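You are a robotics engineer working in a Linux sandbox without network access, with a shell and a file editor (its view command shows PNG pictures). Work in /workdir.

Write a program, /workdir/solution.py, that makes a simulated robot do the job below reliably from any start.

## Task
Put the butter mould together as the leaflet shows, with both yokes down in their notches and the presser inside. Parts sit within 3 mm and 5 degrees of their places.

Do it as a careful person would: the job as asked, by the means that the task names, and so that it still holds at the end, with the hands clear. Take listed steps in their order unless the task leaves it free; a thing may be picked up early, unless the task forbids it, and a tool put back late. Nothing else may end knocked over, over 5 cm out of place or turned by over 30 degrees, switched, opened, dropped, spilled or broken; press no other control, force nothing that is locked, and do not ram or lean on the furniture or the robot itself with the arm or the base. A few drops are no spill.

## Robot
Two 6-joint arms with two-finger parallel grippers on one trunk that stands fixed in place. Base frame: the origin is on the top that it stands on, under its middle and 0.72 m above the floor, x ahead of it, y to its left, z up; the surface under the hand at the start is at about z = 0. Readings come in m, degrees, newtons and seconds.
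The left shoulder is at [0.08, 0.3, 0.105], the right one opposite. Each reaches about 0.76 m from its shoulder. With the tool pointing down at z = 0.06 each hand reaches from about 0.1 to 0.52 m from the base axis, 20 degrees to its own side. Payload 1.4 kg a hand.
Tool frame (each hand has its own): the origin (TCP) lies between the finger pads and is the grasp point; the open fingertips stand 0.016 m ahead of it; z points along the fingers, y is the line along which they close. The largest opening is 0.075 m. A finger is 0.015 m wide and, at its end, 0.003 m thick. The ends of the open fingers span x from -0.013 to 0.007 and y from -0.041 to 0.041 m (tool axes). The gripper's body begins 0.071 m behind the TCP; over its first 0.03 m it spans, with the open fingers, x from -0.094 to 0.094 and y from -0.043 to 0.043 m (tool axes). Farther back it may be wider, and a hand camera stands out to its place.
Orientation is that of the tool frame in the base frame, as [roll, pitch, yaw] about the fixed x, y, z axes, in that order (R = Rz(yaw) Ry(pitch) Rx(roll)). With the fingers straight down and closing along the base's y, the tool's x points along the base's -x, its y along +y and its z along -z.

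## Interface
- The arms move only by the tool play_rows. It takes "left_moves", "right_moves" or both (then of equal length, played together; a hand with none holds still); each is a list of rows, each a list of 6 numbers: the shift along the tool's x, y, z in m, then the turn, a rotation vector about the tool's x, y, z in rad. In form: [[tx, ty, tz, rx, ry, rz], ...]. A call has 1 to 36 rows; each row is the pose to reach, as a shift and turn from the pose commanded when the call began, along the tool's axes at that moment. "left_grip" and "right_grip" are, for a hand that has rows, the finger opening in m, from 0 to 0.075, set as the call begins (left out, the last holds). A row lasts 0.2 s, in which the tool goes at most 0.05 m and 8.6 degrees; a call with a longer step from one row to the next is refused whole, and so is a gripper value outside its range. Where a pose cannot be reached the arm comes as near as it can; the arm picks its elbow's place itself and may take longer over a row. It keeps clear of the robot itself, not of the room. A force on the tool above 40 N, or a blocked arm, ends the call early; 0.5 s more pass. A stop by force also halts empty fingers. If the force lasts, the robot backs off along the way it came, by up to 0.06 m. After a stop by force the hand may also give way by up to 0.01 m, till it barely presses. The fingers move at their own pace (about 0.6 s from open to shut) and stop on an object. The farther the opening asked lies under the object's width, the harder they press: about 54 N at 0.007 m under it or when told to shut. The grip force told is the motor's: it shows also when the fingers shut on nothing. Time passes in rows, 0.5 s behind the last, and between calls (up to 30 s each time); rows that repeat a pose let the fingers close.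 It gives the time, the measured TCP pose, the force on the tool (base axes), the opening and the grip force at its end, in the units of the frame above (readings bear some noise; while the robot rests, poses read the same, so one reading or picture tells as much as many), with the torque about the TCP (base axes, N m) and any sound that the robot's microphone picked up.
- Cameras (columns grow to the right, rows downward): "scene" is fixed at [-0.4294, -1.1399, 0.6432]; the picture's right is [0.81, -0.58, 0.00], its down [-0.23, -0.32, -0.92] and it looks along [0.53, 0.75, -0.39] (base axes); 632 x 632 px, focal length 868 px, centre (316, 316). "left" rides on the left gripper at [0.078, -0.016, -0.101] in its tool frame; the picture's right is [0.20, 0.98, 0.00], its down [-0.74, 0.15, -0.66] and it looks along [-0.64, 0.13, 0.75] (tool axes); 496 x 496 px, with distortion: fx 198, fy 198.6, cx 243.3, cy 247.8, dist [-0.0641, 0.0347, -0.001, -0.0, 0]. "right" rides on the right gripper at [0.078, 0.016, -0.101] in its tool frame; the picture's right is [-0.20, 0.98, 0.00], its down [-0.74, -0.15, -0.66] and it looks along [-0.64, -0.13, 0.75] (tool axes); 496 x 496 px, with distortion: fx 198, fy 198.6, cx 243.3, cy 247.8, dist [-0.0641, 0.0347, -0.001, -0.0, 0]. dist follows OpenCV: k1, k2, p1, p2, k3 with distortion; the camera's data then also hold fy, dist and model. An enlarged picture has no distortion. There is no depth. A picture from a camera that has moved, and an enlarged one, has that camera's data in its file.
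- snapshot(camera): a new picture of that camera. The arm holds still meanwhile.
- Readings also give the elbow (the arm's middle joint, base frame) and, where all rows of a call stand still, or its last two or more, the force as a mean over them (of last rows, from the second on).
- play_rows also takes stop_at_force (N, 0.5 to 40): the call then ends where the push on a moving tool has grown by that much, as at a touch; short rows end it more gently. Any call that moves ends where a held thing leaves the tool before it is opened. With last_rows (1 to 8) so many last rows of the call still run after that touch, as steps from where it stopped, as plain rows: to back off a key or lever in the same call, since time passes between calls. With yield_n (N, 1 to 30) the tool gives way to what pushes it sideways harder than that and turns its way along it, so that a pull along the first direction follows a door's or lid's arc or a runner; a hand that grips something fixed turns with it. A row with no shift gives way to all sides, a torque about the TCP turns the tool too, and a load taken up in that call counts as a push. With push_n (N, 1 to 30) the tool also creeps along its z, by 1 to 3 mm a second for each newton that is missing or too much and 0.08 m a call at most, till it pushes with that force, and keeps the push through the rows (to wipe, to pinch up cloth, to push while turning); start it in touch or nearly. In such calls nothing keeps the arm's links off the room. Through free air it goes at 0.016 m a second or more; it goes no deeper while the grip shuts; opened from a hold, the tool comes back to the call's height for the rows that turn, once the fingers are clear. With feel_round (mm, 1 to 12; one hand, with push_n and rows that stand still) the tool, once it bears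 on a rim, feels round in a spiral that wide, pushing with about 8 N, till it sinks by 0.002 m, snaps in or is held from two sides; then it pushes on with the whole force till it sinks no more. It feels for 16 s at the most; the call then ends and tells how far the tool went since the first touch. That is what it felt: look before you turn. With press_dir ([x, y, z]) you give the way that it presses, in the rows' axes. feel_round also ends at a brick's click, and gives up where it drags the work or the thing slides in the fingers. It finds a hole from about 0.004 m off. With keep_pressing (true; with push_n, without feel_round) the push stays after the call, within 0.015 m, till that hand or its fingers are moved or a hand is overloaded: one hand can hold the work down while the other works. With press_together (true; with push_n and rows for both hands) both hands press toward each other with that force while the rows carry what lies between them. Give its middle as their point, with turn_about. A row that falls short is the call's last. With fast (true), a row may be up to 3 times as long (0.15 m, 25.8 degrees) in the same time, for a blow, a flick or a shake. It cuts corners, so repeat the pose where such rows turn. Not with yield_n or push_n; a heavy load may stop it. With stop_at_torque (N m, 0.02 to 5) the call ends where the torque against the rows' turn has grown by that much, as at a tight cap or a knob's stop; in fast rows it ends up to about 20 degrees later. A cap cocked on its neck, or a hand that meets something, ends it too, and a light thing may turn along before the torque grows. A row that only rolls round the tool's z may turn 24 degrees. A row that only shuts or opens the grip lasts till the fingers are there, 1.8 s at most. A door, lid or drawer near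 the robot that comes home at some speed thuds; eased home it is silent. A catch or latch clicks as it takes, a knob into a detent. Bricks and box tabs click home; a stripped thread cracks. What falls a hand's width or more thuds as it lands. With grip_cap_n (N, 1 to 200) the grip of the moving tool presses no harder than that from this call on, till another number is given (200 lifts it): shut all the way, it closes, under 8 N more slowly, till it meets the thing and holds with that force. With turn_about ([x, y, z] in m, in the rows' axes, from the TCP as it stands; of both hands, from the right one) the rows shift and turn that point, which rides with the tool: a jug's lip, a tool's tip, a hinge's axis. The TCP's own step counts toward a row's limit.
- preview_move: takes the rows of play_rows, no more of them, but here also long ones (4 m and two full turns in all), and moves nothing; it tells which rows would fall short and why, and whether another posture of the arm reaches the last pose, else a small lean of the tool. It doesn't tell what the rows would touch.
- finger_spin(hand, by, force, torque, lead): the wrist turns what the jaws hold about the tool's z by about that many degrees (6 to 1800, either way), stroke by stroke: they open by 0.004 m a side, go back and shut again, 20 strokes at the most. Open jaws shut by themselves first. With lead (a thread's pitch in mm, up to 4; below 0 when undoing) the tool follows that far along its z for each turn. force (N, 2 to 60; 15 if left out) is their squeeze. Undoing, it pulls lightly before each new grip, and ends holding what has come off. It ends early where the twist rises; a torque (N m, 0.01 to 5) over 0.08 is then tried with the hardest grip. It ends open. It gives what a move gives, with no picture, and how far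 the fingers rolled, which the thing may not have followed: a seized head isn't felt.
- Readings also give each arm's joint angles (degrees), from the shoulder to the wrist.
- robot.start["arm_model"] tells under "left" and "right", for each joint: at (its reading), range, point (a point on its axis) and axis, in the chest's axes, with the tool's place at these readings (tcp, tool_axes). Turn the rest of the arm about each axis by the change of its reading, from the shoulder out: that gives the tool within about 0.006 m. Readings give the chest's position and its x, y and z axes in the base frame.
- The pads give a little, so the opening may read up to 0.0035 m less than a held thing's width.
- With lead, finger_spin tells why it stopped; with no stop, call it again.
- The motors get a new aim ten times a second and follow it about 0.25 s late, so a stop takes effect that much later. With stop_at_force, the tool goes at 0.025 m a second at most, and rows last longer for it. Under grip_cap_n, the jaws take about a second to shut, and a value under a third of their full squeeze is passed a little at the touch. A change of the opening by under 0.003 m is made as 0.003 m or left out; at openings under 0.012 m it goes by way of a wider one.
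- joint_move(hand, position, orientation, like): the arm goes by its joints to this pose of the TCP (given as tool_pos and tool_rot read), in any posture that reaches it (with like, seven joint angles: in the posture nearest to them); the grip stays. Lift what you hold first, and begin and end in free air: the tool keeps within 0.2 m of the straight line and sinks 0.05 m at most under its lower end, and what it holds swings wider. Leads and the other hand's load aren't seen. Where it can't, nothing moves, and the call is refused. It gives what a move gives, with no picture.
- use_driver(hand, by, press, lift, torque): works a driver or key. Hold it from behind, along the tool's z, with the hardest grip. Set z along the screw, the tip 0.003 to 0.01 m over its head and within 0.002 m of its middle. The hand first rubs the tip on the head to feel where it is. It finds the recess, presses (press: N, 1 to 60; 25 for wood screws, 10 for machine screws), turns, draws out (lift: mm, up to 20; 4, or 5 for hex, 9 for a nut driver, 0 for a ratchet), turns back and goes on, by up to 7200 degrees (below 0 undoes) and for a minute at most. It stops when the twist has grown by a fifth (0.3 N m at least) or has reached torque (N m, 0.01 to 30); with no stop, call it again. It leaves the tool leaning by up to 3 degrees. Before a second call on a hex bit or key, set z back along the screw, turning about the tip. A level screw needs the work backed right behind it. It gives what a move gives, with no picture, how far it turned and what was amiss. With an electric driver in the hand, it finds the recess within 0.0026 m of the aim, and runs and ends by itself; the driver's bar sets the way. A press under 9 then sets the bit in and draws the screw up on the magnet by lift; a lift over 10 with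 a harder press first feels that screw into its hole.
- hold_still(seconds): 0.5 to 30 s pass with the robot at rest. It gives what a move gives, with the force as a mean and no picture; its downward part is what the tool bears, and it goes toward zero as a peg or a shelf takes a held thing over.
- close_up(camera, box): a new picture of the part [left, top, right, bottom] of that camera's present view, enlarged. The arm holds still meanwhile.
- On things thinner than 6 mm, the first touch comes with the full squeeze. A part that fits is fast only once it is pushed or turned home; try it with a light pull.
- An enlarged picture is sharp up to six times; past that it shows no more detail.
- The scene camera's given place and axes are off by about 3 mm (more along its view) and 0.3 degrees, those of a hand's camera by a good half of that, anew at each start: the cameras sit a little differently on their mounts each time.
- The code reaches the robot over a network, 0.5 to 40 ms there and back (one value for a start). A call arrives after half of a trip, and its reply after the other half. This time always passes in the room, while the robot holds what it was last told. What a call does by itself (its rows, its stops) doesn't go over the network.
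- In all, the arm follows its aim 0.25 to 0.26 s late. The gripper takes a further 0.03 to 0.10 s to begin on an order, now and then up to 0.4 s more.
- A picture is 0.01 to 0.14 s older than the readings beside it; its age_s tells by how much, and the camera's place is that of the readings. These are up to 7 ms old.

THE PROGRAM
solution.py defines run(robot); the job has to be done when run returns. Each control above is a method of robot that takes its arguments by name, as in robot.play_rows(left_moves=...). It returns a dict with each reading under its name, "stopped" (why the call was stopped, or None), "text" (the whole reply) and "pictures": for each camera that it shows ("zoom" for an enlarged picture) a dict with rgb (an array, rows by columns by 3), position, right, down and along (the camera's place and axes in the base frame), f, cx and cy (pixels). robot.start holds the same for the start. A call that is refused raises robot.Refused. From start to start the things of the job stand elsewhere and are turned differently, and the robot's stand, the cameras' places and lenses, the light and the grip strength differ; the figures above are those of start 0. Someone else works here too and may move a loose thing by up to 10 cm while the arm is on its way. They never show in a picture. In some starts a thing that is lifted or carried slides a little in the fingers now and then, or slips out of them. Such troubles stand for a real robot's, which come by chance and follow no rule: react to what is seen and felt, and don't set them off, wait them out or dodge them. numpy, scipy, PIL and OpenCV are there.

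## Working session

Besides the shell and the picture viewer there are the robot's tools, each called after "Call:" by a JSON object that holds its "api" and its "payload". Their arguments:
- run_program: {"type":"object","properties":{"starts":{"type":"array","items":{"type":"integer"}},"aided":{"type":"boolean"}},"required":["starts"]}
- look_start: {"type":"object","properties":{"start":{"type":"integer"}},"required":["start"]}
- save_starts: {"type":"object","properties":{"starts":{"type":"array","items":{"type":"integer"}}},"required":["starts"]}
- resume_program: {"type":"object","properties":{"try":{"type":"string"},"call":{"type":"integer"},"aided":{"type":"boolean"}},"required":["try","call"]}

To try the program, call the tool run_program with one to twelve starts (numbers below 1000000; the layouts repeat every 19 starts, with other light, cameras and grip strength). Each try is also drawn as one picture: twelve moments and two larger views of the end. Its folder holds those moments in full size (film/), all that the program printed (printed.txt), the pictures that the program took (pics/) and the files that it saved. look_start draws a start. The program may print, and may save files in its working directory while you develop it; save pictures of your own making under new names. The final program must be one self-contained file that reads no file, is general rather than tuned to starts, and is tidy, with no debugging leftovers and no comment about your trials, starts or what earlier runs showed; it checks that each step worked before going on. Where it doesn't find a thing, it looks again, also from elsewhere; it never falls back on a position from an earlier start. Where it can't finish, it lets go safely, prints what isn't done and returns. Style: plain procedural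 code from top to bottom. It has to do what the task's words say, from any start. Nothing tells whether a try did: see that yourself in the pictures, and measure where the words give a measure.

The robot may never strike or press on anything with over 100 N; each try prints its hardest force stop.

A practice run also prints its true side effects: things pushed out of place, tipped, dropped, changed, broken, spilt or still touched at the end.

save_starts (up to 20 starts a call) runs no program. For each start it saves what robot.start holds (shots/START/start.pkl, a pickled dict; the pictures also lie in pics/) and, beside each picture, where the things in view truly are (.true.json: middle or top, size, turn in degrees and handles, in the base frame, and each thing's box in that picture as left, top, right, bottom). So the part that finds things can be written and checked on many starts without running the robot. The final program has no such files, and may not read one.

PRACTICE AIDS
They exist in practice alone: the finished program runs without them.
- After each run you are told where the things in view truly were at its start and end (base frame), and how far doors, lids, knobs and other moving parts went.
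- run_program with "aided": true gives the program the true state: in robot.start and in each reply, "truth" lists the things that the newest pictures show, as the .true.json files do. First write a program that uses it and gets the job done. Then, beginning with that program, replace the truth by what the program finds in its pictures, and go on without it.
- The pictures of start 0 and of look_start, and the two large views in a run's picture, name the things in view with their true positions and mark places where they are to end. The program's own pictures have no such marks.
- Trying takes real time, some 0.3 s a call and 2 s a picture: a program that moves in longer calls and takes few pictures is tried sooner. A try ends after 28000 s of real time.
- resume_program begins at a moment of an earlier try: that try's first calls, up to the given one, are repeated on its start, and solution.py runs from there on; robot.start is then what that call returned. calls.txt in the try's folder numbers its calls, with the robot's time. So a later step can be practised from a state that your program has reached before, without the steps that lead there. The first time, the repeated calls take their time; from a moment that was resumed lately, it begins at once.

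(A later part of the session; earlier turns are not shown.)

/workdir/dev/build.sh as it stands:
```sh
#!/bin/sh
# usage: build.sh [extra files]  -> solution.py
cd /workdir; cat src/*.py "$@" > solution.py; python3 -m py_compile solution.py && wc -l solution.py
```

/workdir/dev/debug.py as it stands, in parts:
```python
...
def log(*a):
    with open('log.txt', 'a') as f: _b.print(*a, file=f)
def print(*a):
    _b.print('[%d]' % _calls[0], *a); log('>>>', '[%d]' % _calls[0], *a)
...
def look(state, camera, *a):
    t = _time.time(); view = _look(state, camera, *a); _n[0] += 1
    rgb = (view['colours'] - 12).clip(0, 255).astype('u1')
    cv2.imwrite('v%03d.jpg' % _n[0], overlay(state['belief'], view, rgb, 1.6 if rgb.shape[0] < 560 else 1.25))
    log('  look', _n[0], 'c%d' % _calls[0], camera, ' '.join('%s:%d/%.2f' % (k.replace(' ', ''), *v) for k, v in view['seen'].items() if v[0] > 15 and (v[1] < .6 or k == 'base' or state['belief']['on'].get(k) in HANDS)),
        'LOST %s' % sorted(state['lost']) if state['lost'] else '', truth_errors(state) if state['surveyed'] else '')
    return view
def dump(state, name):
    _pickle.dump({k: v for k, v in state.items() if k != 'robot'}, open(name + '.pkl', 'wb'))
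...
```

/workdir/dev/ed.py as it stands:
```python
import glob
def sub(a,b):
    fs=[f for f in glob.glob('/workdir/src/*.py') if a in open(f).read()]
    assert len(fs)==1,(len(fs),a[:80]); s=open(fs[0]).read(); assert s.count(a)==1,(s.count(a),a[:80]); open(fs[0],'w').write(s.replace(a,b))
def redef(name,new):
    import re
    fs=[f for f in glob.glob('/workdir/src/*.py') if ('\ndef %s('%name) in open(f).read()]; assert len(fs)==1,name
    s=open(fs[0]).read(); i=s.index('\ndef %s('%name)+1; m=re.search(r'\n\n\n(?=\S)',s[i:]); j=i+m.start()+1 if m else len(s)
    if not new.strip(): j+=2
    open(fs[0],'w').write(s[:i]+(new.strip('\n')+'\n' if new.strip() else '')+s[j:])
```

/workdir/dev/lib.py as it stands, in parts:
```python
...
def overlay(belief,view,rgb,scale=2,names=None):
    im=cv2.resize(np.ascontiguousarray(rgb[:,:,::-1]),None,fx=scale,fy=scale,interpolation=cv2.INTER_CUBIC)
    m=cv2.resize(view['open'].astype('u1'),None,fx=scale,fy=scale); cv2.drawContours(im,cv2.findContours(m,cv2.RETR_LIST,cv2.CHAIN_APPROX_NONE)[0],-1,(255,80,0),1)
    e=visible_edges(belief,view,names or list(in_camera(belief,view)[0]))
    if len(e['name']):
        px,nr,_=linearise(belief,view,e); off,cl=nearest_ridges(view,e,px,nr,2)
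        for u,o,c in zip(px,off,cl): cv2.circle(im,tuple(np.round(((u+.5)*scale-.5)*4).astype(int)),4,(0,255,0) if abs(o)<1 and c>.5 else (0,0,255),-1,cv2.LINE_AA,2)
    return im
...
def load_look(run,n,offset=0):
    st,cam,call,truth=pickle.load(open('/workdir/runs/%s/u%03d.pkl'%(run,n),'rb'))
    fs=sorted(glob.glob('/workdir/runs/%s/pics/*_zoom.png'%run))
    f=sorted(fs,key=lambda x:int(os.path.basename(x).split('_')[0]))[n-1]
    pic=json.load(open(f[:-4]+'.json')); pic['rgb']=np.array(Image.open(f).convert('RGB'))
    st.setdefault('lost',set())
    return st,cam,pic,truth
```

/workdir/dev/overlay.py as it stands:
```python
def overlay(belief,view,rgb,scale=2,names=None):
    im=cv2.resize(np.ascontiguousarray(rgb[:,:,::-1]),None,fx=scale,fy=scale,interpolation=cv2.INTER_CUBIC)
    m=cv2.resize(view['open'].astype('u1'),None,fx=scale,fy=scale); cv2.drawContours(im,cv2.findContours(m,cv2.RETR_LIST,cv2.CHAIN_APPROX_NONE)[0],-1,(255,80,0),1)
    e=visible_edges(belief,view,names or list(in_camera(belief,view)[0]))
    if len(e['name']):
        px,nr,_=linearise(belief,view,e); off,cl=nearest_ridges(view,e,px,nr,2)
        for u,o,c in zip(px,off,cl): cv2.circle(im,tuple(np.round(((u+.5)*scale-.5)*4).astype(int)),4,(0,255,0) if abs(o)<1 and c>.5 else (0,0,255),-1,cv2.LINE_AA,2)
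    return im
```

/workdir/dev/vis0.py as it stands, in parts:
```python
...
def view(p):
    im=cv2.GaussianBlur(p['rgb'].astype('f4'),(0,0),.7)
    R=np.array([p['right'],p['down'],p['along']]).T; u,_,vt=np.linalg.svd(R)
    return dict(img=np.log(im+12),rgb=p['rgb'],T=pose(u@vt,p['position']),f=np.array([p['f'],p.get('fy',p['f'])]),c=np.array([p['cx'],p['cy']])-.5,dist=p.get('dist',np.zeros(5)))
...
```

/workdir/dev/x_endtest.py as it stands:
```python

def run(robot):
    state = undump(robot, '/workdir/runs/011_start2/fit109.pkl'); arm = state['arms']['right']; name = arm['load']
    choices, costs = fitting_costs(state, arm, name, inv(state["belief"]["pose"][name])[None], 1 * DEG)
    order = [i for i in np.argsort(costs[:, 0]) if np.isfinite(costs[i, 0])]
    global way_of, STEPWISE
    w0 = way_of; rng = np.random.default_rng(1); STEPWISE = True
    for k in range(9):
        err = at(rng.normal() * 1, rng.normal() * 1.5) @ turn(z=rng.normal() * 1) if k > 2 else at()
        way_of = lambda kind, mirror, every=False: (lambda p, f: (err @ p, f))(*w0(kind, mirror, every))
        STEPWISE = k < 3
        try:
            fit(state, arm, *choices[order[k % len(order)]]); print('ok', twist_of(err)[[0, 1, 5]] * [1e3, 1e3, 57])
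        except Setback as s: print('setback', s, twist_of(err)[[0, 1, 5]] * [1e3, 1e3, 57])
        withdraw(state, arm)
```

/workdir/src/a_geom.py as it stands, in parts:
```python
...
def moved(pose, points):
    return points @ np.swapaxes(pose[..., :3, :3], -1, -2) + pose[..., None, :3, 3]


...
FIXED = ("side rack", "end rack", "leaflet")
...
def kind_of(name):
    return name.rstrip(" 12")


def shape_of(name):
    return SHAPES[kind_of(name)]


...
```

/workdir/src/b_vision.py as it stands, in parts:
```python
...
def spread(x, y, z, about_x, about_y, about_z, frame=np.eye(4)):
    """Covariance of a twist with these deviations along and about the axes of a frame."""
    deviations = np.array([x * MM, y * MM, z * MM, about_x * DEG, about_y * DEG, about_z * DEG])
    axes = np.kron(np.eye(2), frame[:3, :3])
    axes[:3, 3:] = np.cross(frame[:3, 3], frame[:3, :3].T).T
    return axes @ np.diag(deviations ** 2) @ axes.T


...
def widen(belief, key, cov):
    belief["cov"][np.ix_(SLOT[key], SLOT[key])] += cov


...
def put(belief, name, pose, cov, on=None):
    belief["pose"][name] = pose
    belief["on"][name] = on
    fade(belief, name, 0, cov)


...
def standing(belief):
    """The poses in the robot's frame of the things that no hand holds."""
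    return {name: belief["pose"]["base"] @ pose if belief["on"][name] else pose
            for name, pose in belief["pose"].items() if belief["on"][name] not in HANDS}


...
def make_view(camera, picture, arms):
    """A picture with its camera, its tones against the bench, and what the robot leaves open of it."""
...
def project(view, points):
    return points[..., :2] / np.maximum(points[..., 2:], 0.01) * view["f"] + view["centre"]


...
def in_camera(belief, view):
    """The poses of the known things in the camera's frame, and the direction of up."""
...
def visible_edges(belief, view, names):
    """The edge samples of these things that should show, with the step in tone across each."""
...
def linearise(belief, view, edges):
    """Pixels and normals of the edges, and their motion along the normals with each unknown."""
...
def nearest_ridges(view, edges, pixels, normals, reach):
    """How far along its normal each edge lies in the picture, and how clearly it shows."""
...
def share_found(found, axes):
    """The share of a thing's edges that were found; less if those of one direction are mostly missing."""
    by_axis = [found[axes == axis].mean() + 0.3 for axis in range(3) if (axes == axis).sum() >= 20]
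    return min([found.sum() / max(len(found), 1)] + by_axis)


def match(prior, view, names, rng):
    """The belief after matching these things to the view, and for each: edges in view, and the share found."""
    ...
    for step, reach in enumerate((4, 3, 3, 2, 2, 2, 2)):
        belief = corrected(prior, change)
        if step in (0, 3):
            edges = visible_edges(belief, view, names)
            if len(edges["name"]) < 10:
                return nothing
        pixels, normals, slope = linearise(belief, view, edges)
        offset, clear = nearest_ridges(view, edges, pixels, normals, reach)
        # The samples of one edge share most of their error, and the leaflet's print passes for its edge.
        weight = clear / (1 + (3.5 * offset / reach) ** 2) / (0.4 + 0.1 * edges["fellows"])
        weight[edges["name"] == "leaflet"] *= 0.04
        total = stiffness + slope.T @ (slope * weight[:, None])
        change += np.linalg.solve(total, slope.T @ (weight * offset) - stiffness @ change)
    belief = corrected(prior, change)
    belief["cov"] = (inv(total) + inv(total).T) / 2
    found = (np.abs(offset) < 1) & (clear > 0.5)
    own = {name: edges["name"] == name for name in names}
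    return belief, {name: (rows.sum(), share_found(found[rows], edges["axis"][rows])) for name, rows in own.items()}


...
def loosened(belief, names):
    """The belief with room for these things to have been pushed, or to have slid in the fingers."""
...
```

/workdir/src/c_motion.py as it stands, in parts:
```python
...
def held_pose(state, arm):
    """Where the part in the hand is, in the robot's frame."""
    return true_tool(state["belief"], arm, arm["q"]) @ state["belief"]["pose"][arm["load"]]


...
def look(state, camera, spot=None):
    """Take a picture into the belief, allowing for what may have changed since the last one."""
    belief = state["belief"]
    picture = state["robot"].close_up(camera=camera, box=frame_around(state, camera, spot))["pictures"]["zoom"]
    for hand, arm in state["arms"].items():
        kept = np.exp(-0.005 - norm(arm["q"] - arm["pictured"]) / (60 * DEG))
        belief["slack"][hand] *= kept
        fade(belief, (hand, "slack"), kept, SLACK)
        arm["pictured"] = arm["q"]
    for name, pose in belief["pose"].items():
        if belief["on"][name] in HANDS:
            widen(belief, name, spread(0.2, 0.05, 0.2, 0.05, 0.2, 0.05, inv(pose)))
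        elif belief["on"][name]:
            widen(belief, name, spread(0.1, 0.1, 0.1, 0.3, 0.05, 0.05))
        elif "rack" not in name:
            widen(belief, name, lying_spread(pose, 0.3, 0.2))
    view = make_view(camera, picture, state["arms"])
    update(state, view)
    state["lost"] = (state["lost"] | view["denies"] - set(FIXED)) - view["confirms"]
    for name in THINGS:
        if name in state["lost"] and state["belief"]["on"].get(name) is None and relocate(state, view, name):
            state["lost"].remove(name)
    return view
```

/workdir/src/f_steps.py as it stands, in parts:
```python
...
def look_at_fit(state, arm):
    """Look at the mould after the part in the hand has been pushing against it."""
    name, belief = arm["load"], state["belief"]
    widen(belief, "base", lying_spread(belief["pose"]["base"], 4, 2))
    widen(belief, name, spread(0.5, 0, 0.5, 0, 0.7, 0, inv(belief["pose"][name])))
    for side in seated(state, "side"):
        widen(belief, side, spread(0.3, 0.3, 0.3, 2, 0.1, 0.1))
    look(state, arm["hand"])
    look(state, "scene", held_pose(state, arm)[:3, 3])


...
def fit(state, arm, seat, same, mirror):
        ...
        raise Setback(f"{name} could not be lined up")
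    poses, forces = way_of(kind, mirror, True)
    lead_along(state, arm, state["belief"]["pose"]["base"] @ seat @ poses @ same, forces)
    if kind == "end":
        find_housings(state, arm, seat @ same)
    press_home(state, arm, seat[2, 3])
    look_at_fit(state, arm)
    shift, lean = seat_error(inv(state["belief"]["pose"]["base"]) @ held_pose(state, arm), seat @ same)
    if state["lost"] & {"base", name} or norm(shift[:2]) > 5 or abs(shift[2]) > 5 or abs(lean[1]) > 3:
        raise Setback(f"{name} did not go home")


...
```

```bash
cd /workdir; grep -E "look|splay| fit" runs/014_start2/log.txt | sed 's/yoke2\[[^]]*\]//' | cut -c1-110 | sed -n 1,50p | grep -v scene; cat > dev/crop.py <<'E'
import sys,glob,os,cv2,numpy as np
# crop.py run cols scale n:x,y,w,h ...
run,cols,k=sys.argv[1],int(sys.argv[2]),float(sys.argv[3]); fs=sorted(glob.glob('/workdir/runs/%s/pics/*_zoom.png'%run),key=lambda x:int(os.path.basename(x).split('_')[0])); ims=[]
for a in sys.argv[4:]:
    n,b=a.split(':'); x,y,w,h=map(int,b.split(',')); im=cv2.imread(fs[int(n)-1])[y:y+h,x:x+w]
    im=cv2.resize(im,None,fx=k,fy=k,interpolation=cv2.INTER_CUBIC); im=(255*(im/255.)**.75).astype('u1'); cv2.putText(im,n,(4,16),0,.5,(0,255,255),1); ims.append(im)
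while len(ims)%cols: ims.append(ims[0]*0)
cv2.imwrite('/workdir/dev/a.png',np.vstack([np.hstack(ims[i:i+cols]) for i in range(0,len(ims),cols)]))
E
python3 dev/crop.py 014_start2 4 3 4:160,120,160,170 6:160,120,160,170 8:160,120,160,170 10:160,120,160,170 5:240,250,160,170 7:240,250,160,170 9:240,250,160,170 11:240,250,160,170
```

```text
 fit end 1 call 0 right (1, 1) hold [ 0.2 -1.  54.8]
  look 1 c2 right base:321/0.73 end1:54/0.78  
  look 3 c7 right base:325/0.70 end1:54/0.69   ERR end1[ 3  1 -1]
  look 4 c16 right base:212/0.95 end1:42/0.62   ERR end1[ 1 -2 -2] side2-tilt6
      splay 5.7
  look 6 c19 right base:245/0.80 end1:39/0.67   ERR end1[ 2 -2 -2]  side2-tilt3
      splay 3.2
  look 8 c22 right base:250/0.80 end1:42/0.64   ERR end1[ 2 -3 -2]  side2-tilt6
      splay 5.0
  look 10 c25 right base:250/0.81 end1:40/0.72   ERR end1[ 2 -3 -2]  side2-tilt5
      splay 4.3
 fit end 1 call 28 right (1, 1) hold [-3.  -1.1 56.5]
  look 12 c30 right base:228/0.71 end1:54/0.72   ERR end1[ 3 -1 -2] side2-tilt4
  look 14 c41 right base:252/0.92 end1:38/0.55   ERR end1[ 2 -4 -2] side2-tilt2
      splay 2.1
  look 16 c44 right base:254/0.81 end1:37/0.54   ERR end1[ 3 -4 -2] side2-tilt4
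      splay 3.4
  look 18 c47 right base:253/0.84 end1:39/0.62   ERR end1[ 3 -4 -2] side2-tilt5
      splay 5.0
  look 20 c50 right base:259/0.81 end1:38/0.71   ERR end1[ 2 -4 -2] side2-tilt6
      splay 5.3
 fit end 1 call 53 right (-1, 1) hold [-2.3 -1.2 55.6]
  look 22 c56 right base:148/0.97 end1:54/0.35 LOST ['end 1']  ERR end1[ 1  2 -2] side2-tilt5
  look 25 c60 right base:140/0.96 end1:56/0.45 LOST ['end 1']  ERR side2-tilt5
  look 27 c70 right base:208/0.92 siderack:98/0.56 end1:41/0.32 LOST ['end 1'] 
      splay 1.7
  look 29 c73 right base:199/0.95 siderack:100/0.49 end1:38/0.32   ERR end1[ 3 -2  2] side2-tilt5
      splay 5.3
  look 31 c76 right base:205/0.96 siderack:100/0.53 end1:35/0.51   ERR end1[0 1 6] side2-tilt4
      splay 3.7
  look 33 c79 right base:210/0.93 siderack:100/0.48 end1:31/0.45  
      splay 1.0
  look 35 c85 right base:151/0.92 siderack:85/0.53  
```

View /workdir/dev/a.png

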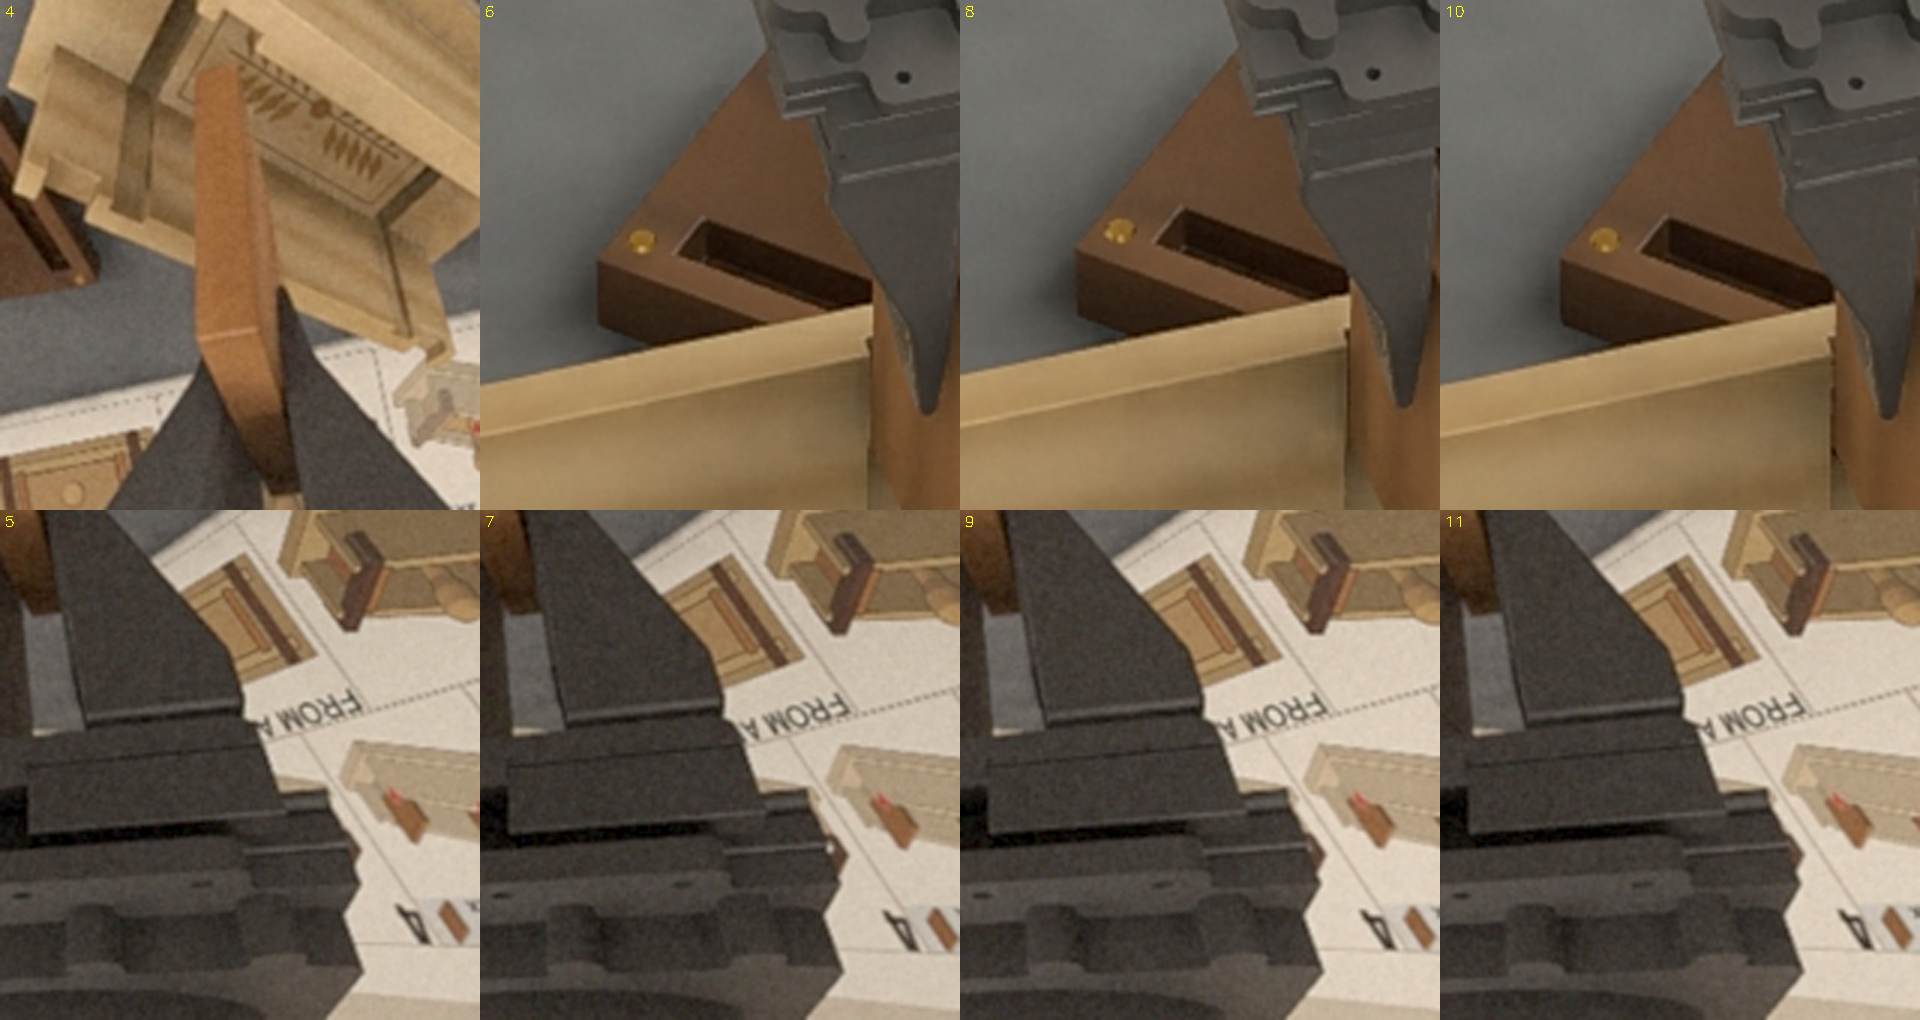

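```bash
cd /workdir; cat > dev/t2.py <<'E'
exec(open('/workdir/dev/lib.py').read())
R=[]
for run in ('011_start2','011_start4'):
    for n in range(2,90):
        if not os.path.exists('runs/%s/u%03d.pkl'%(run,n)) or (run=='011_start2' and n>35): break
        st,cam,pic,truth=load_look(run,n); v=make_view(cam,pic,st['arms'])
        names=[k for k in st['belief']['pose'] if k!='leaflet']
        b,seen=match(st['belief'],v,names,np.random.default_rng(0))
        e=visible_edges(b,v,[k for k in names if seen[k][1]>.6])
        if len(e['name'])<10: continue
        px,nr,_=linearise(b,v,e); off,cl=nearest_ridges(v,e,px,nr,2); P,up=in_camera(b,v)
        for name in np.unique(e['name']):
            r=np.flatnonzero((e['name']==name)&(cl>.9)); sh=shape_of(name); i=e['index'][r]
            p=moved(P[name],sh['points'][i]); o=sh['outward'][i]@P[name][:3,:3].T
            d=((project(v,p+1e-4*o)-project(v,p))*nr[r]).sum(1)/1e-4*p[:,2]/v['f']
            ray=p/norm(p,axis=1,keepdims=True)
            for k in range(len(r)): R.append((kind_of(name),cam=='scene',p[k,2]/v['f']*1e3,off[r[k]]*np.sign(d[k]),abs(d[k]),e['step'][r[k],0]*np.sign(d[k]),b['on'][name]==cam))
pickle.dump(R,open('dev/R.pkl','wb'))
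import collections
for kind in ('base','side','end','yoke','presser'):
    for sc in (0,1):
        s=''
        for lo,hi in ((0,.35),(.35,.55),(.55,.8),(.8,1.2),(1.2,3)):
            x=np.array([r[2:6] for r in R if r[0]==kind and r[1]==sc and lo<r[2]<hi and r[4]>.9])
            s+=' | %4d %+.2fpx %+.2fmm'%(len(x),np.median(x[:,1]),np.median(x[:,1]*x[:,0])) if len(x)>20 else ' |'+' '*21
        print('%-8s'%kind,sc,s)
E
python3 dev/t2.py
```

```text
base     0  |                      |  442 +0.03px +0.02mm | 1965 +0.04px +0.02mm | 4421 +0.10px +0.10mm | 2737 +0.13px +0.20mm
base     1  |                      | 5904 +0.06px +0.03mm |   99 -0.05px -0.03mm |                      |                     
side     0  |  816 -0.16px -0.04mm | 1428 -0.11px -0.05mm | 2035 -0.07px -0.05mm | 4584 +0.01px +0.01mm | 1757 +0.06px +0.09mm
side     1  |                      | 5725 -0.02px -0.01mm |                      |                      |                     
end      0  |                      |  185 -0.06px -0.03mm |  763 -0.06px -0.04mm | 1080 +0.04px +0.04mm |  234 -0.07px -0.09mm
end      1  |                      | 1164 -0.02px -0.01mm |   36 -0.23px -0.13mm |                      |                     
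yoke     0  |                      |  145 -0.27px -0.13mm | 1695 -0.26px -0.18mm | 2785 -0.22px -0.21mm | 2231 -0.26px -0.40mm
yoke     1  |                      | 1187 -0.32px -0.16mm |                      |                      |                     
presser  0  |                      |                      |  198 -0.01px -0.01mm |  476 -0.01px -0.01mm | 1244 +0.08px +0.12mm
presser  1  |                      |  163 -0.12px -0.06mm |   85 -0.24px -0.14mm |                      |                     
```

```bash
cd /workdir; cat > dev/t1.py <<'E'
exec(open('/workdir/dev/lib.py').read())
ims=[]
st,cam,pic,truth=load_look('011_start2',33); p0=st['belief']['pose']['end 1']
for run,n in (('011_start2',33),('011_start2',34),('011_start4',31)):
    st,cam,pic,truth=load_look(run,n); v=make_view(cam,pic,st['arms']); b=st['belief']; name=st['arms'][cam]['load']
    p=p0 if run[-1]=='2' else b['pose'][name]
    put(b,name,p,spread(.3,1.2,.3,.3,.3,.3,inv(p)),cam)
    for loose in (0,1):
        bb,seen=match(loosened(b,[name]) if loose else b,v,[k for k in b['pose'] if k!='leaflet'],np.random.default_rng(0))
        im=overlay(bb,v,pic['rgb'],7,[name]); x=1450 if cam=='right' else 1650
        ims.append(im[900:2050,x:x+400]); print(inv(bb['pose'][name])[:3,3]*1e3,seen[name])
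cv2.imwrite('dev/a.png',(255*(np.hstack(ims)/255.)**.8).astype('u1')[:, :2000])
E
python3 dev/t1.py
```

```text
[ 0.12 -1.14 54.57] (np.int64(56), np.float64(0.8214285714285714))
[-2.93 -0.71 58.17] (np.int64(54), np.float64(0.8703703703703703))
[-0.05 -1.4  54.51] (np.int64(56), np.float64(0.7678571428571429))
[-2.35 -1.06 56.98] (np.int64(54), np.float64(0.7777777777777778))
[ 1.08  1.23 53.71] (np.int64(56), np.float64(0.8392857142857143))
[ 0.71  1.35 53.92] (np.int64(56), np.float64(0.8035714285714286))
```

View /workdir/dev/a.png

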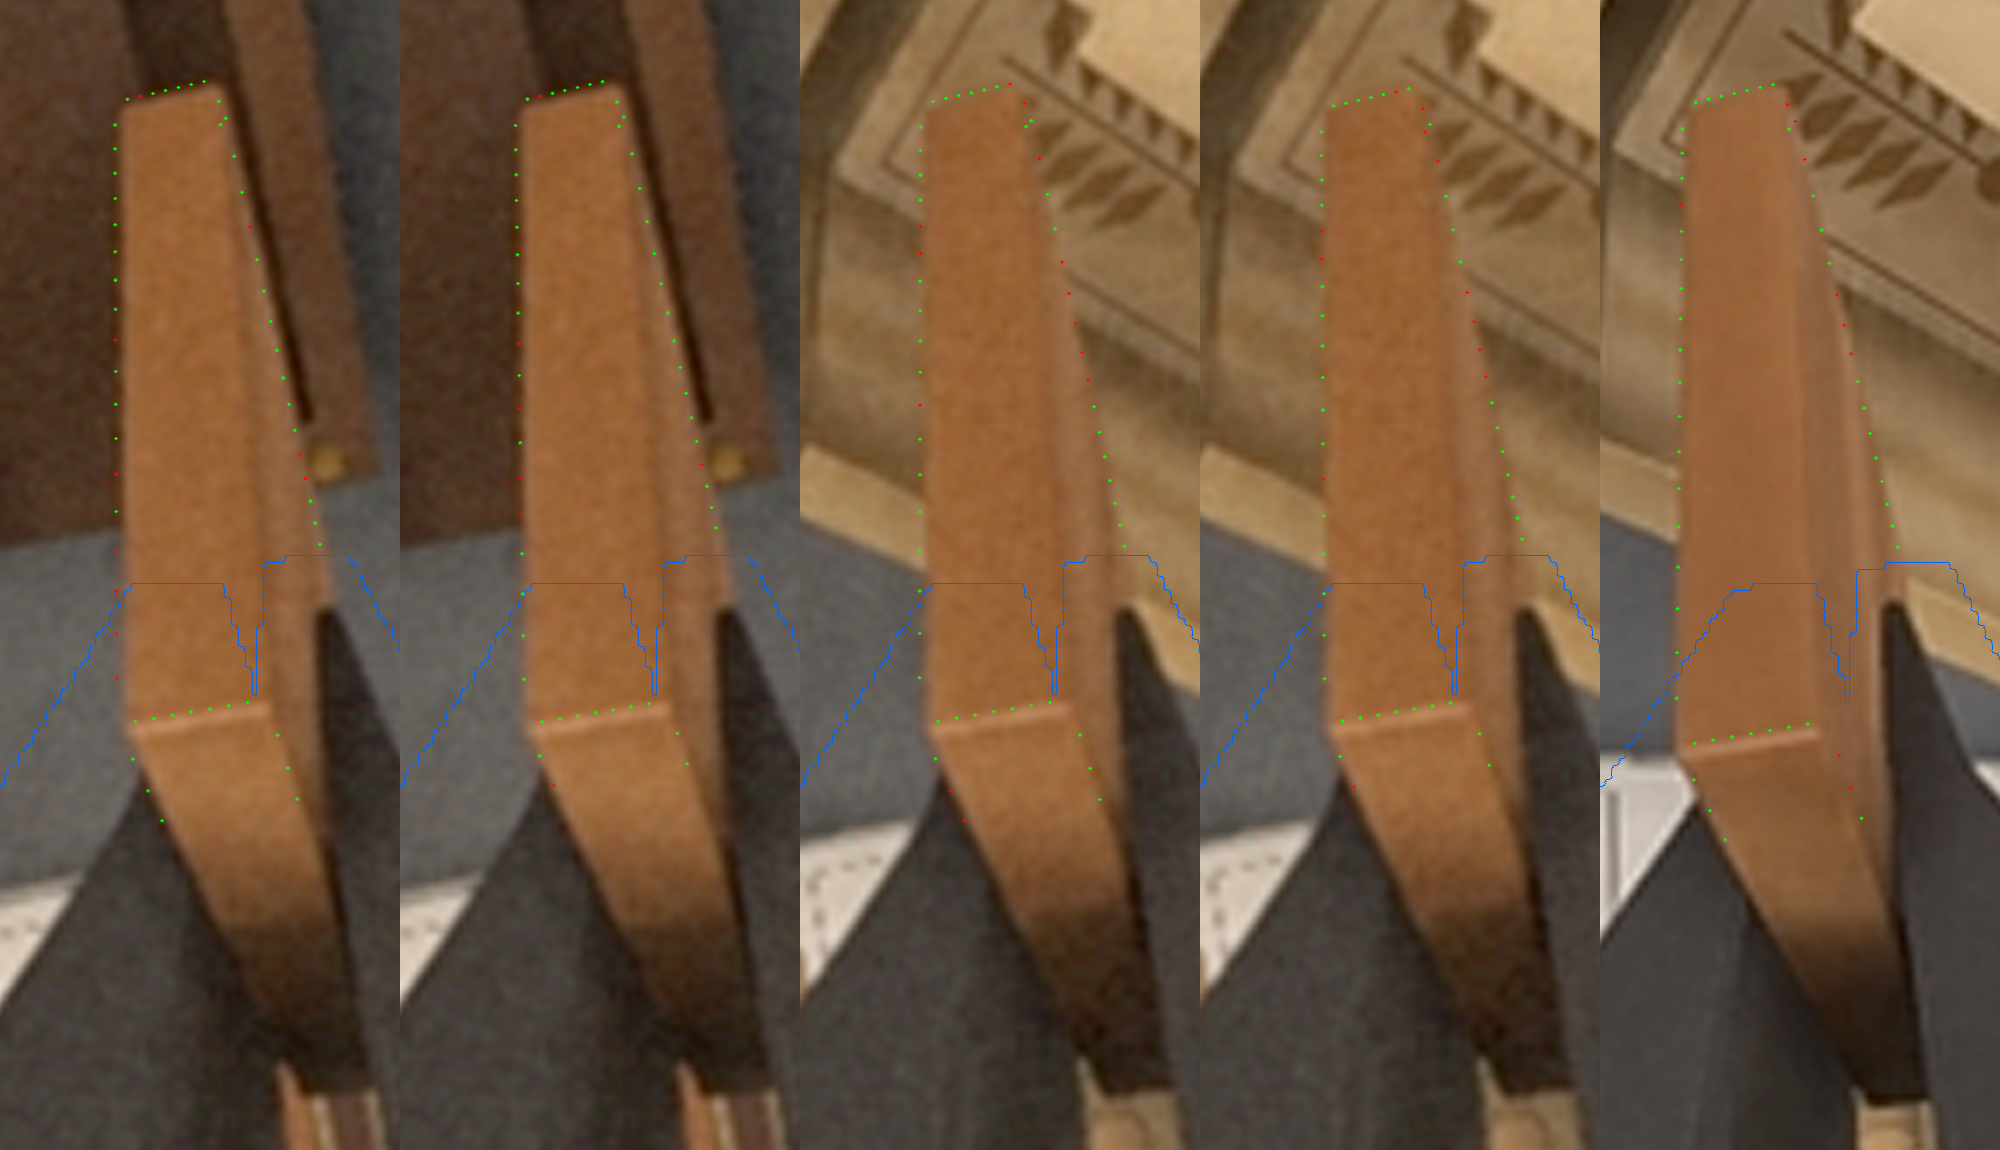

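```bash
cd /workdir; python3 - <<'E'
import sys; sys.path.insert(0,'/workdir/dev')
from ed import *
sub('''        # The samples of one edge share most of their error, and the leaflet's print passes for its edge.
        weight = clear / (1 + (3.5 * offset / reach) ** 2) / (0.4 + 0.1 * edges["fellows"])
        weight[edges["name"] == "leaflet"] *= 0.04
''','''        # The samples of one edge share most of their error. The bevels of a part
        # close to the lens, and the leaflet's print, pass for their edges.
        blur = np.where(edges["own"], 2, 1) * np.where(edges["name"] == "leaflet", 2.2, 1)
        weight = clear / (1 + (3.5 * offset / reach) ** 2) / (0.4 + 0.1 * edges["fellows"]) / blur ** 4
''')
sub('''    found = (np.abs(offset) < 1) & (clear > 0.5)
    own = {name: edges["name"] == name for name in names}
    return belief, {name: (rows.sum(), share_found(found[rows], edges["axis"][rows])) for name, rows in own.items()}''',
'''    found = (np.abs(offset) < np.where(edges["own"], 1.7, 1)) & (clear > 0.5)
    each = {name: edges["name"] == name for name in names}
    return belief, {name: (rows.sum(), share_found(found[rows], edges["axis"][rows])) for name, rows in each.items()}''')
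sub('''    look(state, "scene", held_pose(state, arm)[:3, 3])
    for _ in range(3):''','''    widen(state["belief"], name, spread(1.5, 0, 1.5, 0, 1.5, 0, inv(state["belief"]["pose"][name])))
    look(state, "scene", held_pose(state, arm)[:3, 3])
    for _ in range(3):''')
sub('''    state["lost"] = (state["lost"] | view["denies"] - set(FIXED)) - view["confirms"]
''','''    loose = set(standing(state["belief"])) - set(FIXED)
    state["lost"] = (state["lost"] | view["denies"] & loose) - view["confirms"]
''')
sub('''if state["lost"] & {"base", name} or norm''','''if "base" in state["lost"] or norm''')
E
sed -i 's/STEPWISE = k < 3/STEPWISE = False/' dev/x_endtest.py; dev/build.sh dev/debug.py dev/x_endtest.py
cat > dev/lg.sh <<'E'
#!/bin/sh
# lg.sh run : condensed log
grep -v " led \| hover " /workdir/runs/$1/log.txt | sed 's/ F .*//; s/ERR *$//' | awk '/^  look/ && !/ERR|LOST/ {next} {print}' | cut -c1-${2:-140}
E
chmod +x dev/lg.sh
```

```text
1709 solution.py
```

Call:
{"api": "resume_program", "payload": {"try": "011_start2", "call": 109, "aided": true}}

```text
start 2: the program ran to its end; ended at 573 s after 177 calls; force stops 0; side effects: bm end0 is still touched; picture: runs/015_start2/film.png
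truly, at the start (base frame, m): carved mould base middle [0.299, -0.201, 0.011], turned -135.0 degrees; mould side middle [0.345, 0.118, 0.046], turned 0.0 degrees; mould end middle [0.325, -0.334, 0.046], turned -90.0 degrees; mould yoke middle [0.168, 0.181, 0.019], turned 124.0 degrees; mould side middle [0.345, 0.062, 0.046], turned 0.0 degrees; mould end middle [0.325, -0.386, 0.046], turned -90.0 degrees; mould yoke middle [0.349, -0.02, 0.019], turned -122.0 degrees; butter presser middle [0.303, -0.484, 0.05], turned -167.0 degrees; leaflet middle [0.58, -0.271, 0.133], turned -84.0 degrees; cream crock middle [0.685, 0.35, 0.075], turned -90.0 degrees; butter crock middle [0.695, -0.61, 0.045], turned -90.0 degrees
truly, at the end (base frame, m): carved mould base middle [0.299, -0.198, 0.011], turned -135.0 degrees; mould side middle [0.324, -0.223, 0.05], turned -135.0 degrees; mould end middle [0.353, -0.15, 0.145], turned 45.0 degrees; mould yoke middle [0.168, 0.181, 0.019], turned 124.0 degrees; mould side middle [0.274, -0.172, 0.05], turned 45.0 degrees; mould end middle [0.325, -0.386, 0.046], turned -90.0 degrees; mould yoke middle [0.349, -0.02, 0.019], turned -122.0 degrees; butter presser middle [0.303, -0.484, 0.05], turned -167.0 degrees; leaflet middle [0.58, -0.271, 0.133], turned -84.0 degrees
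[17] setback end 1 has not found both housings [0. 0. 0.]
[36] setback end 1 has not found both housings [0. 0. 0.]
[62] ok [0. 0. 0.]
[84] ok [0.3 1.2 0.3]
[102] setback end 1 has not found both housings [-1.3  1.4  0.4]
[122] ok [-0.5  0.9  0.4]
[142] ok [0.3 0.  0.5]
[158] ok [-0.7 -0.2 -0.5]
[175] ok [ 0.6  0.1 -0.3]
```

```bash
cd /workdir; sed -i 's/ yoke2\[[^]]*\]//' runs/015_start2/log.txt; dev/lg.sh 015_start2 | grep -v "scene\|base moved"
```

```text
 fit end 1 call 0 right (1, 1) hold [ 0.2 -1.  54.8]
  look 3 c5 right base:326/0.74 end1:53/0.75   ERR end1[ 3  0 -1]
  look 4 c7 right base:219/0.89 end1:39/0.77   ERR side2-tilt6
      splay 5.2
  look 6 c10 right base:246/0.81 end1:37/0.68   ERR side2-tilt2
      splay 2.4
  look 8 c13 right base:247/0.84 end1:40/0.75   ERR end1[ 1 -2 -1] side2-tilt4
      splay 3.6
  look 10 c16 right base:246/0.89 end1:38/0.68   ERR end1[ 1 -2 -1] side2-tilt3
      splay 2.7
      end [-0.3  0.3 52. ] [-0.1  0.1 -0.1]
>>> [17] setback end 1 has not found both housings [0. 0. 0.]
 fit end 1 call 19 right (1, 1) hold [-2.2 -1.4 55.6]
  look 12 c21 right base:222/0.90 end1:54/0.81   ERR end1[ 3 -2 -1]
  look 15 c26 right base:252/0.88 end1:40/0.70   ERR end1[ 1 -2 -2] side2-tilt3
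      splay 2.5
  look 17 c29 right base:249/0.82 end1:35/0.69   ERR end1[ 2 -2 -1] side2-tilt2
      splay 2.0
  look 19 c32 right base:250/0.84 end1:36/0.67   ERR end1[ 1 -3 -1] side2-tilt3
      splay 2.3
  look 21 c35 right base:250/0.94 end1:39/0.72   ERR end1[ 2 -3 -1] side2-tilt2
      splay 1.6
      end [ 0.6 -0.7 51.3] [-0.1  0.  -0.2]
>>> [36] setback end 1 has not found both housings [0. 0. 0.]
 fit end 1 call 38 right (-1, 1) hold [-1.2 -1.5 55. ]
  look 25 c48 right base:168/0.83 siderack:98/0.56 end1:42/0.48   ERR side1-tilt6
      splay 5.4
  look 27 c51 right base:183/0.86 siderack:98/0.53 end1:41/0.44   ERR side1-tilt5
      splay 4.9
      splay 0.4
      end [-0.7  0.2  0.5] [ 0.2 -0.1  0.2]
>>> [62] ok [0. 0. 0.]
 fit end 1 call 64 right (1, 1) hold [ 0.6 -1.3 54.4]
  look 36 c73 right base:238/0.98 end1:36/0.69   ERR side2-tilt2
      splay 1.7
      splay 0.4
      end [-0.1  0.5 -0.6] [-0.1  0.3 -0.3]
>>> [84] ok [0.3 1.2 0.3]
 fit end 1 call 86 right (1, 1) hold [-0.2 -1.4 54.4]
  look 44 c92 right base:252/0.88 end1:39/0.69   ERR end1[ 1 -2 -1] side2-tilt3
      splay 2.2
  look 46 c95 right base:251/0.82 end1:36/0.64   ERR end1[ 2 -3 -1] side2-tilt2
      splay 1.8
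  look 48 c98 right base:255/0.80 end1:39/0.69   ERR end1[ 2 -2 -1] side2-tilt2
      splay 2.1
  look 50 c101 right base:255/0.95 end1:38/0.66   ERR end1[ 2 -3 -1] side2-tilt3
      splay 2.2
      end [ 0.2 -0.7 50.7] [-0.4  0.2 -0.4]
>>> [102] setback end 1 has not found both housings [-1.3  1.4  0.4]
 fit end 1 call 104 right (-1, 1) hold [-1.5 -1.5 55. ]
  look 52 c107 right base:163/0.99 side2:161/0.39 end1:54/0.50 LOST ['side 2'] 
  look 54 c111 right base:200/0.95 end1:38/0.53   ERR side1-tilt2
      splay 2.2
      splay 0.6
      end [ 0.1 -0.2  0.4] [-0.3 -0.4  0.2]
>>> [122] ok [-0.5  0.9  0.4]
 fit end 1 call 124 right (1, 1) hold [ 0.2 -1.4 54.1]
  look 63 c132 right base:241/0.95 end1:36/0.61   ERR side2-tilt2
      splay 2.1
      splay 0.3
      end [-0.   0.1 -0.7] [-0.5  0.7  0.1]
>>> [142] ok [0.3 0.  0.5]
 fit end 1 call 144 right (1, 1) hold [ 0.1 -1.6 54.1]
      splay 0.6
      end [ 0.5 -1.3 -0.7] [ 0.1 -0.5 -0.6]
>>> [158] ok [-0.7 -0.2 -0.5]
 fit end 1 call 160 right (-1, 1) hold [-0.2 -1.6 53.9]
      splay -0.2
      end [ 0.1  0.3 -0.1] [ 0.6 -0.3  0.2]
>>> [175] ok [ 0.6  0.1 -0.3]
```

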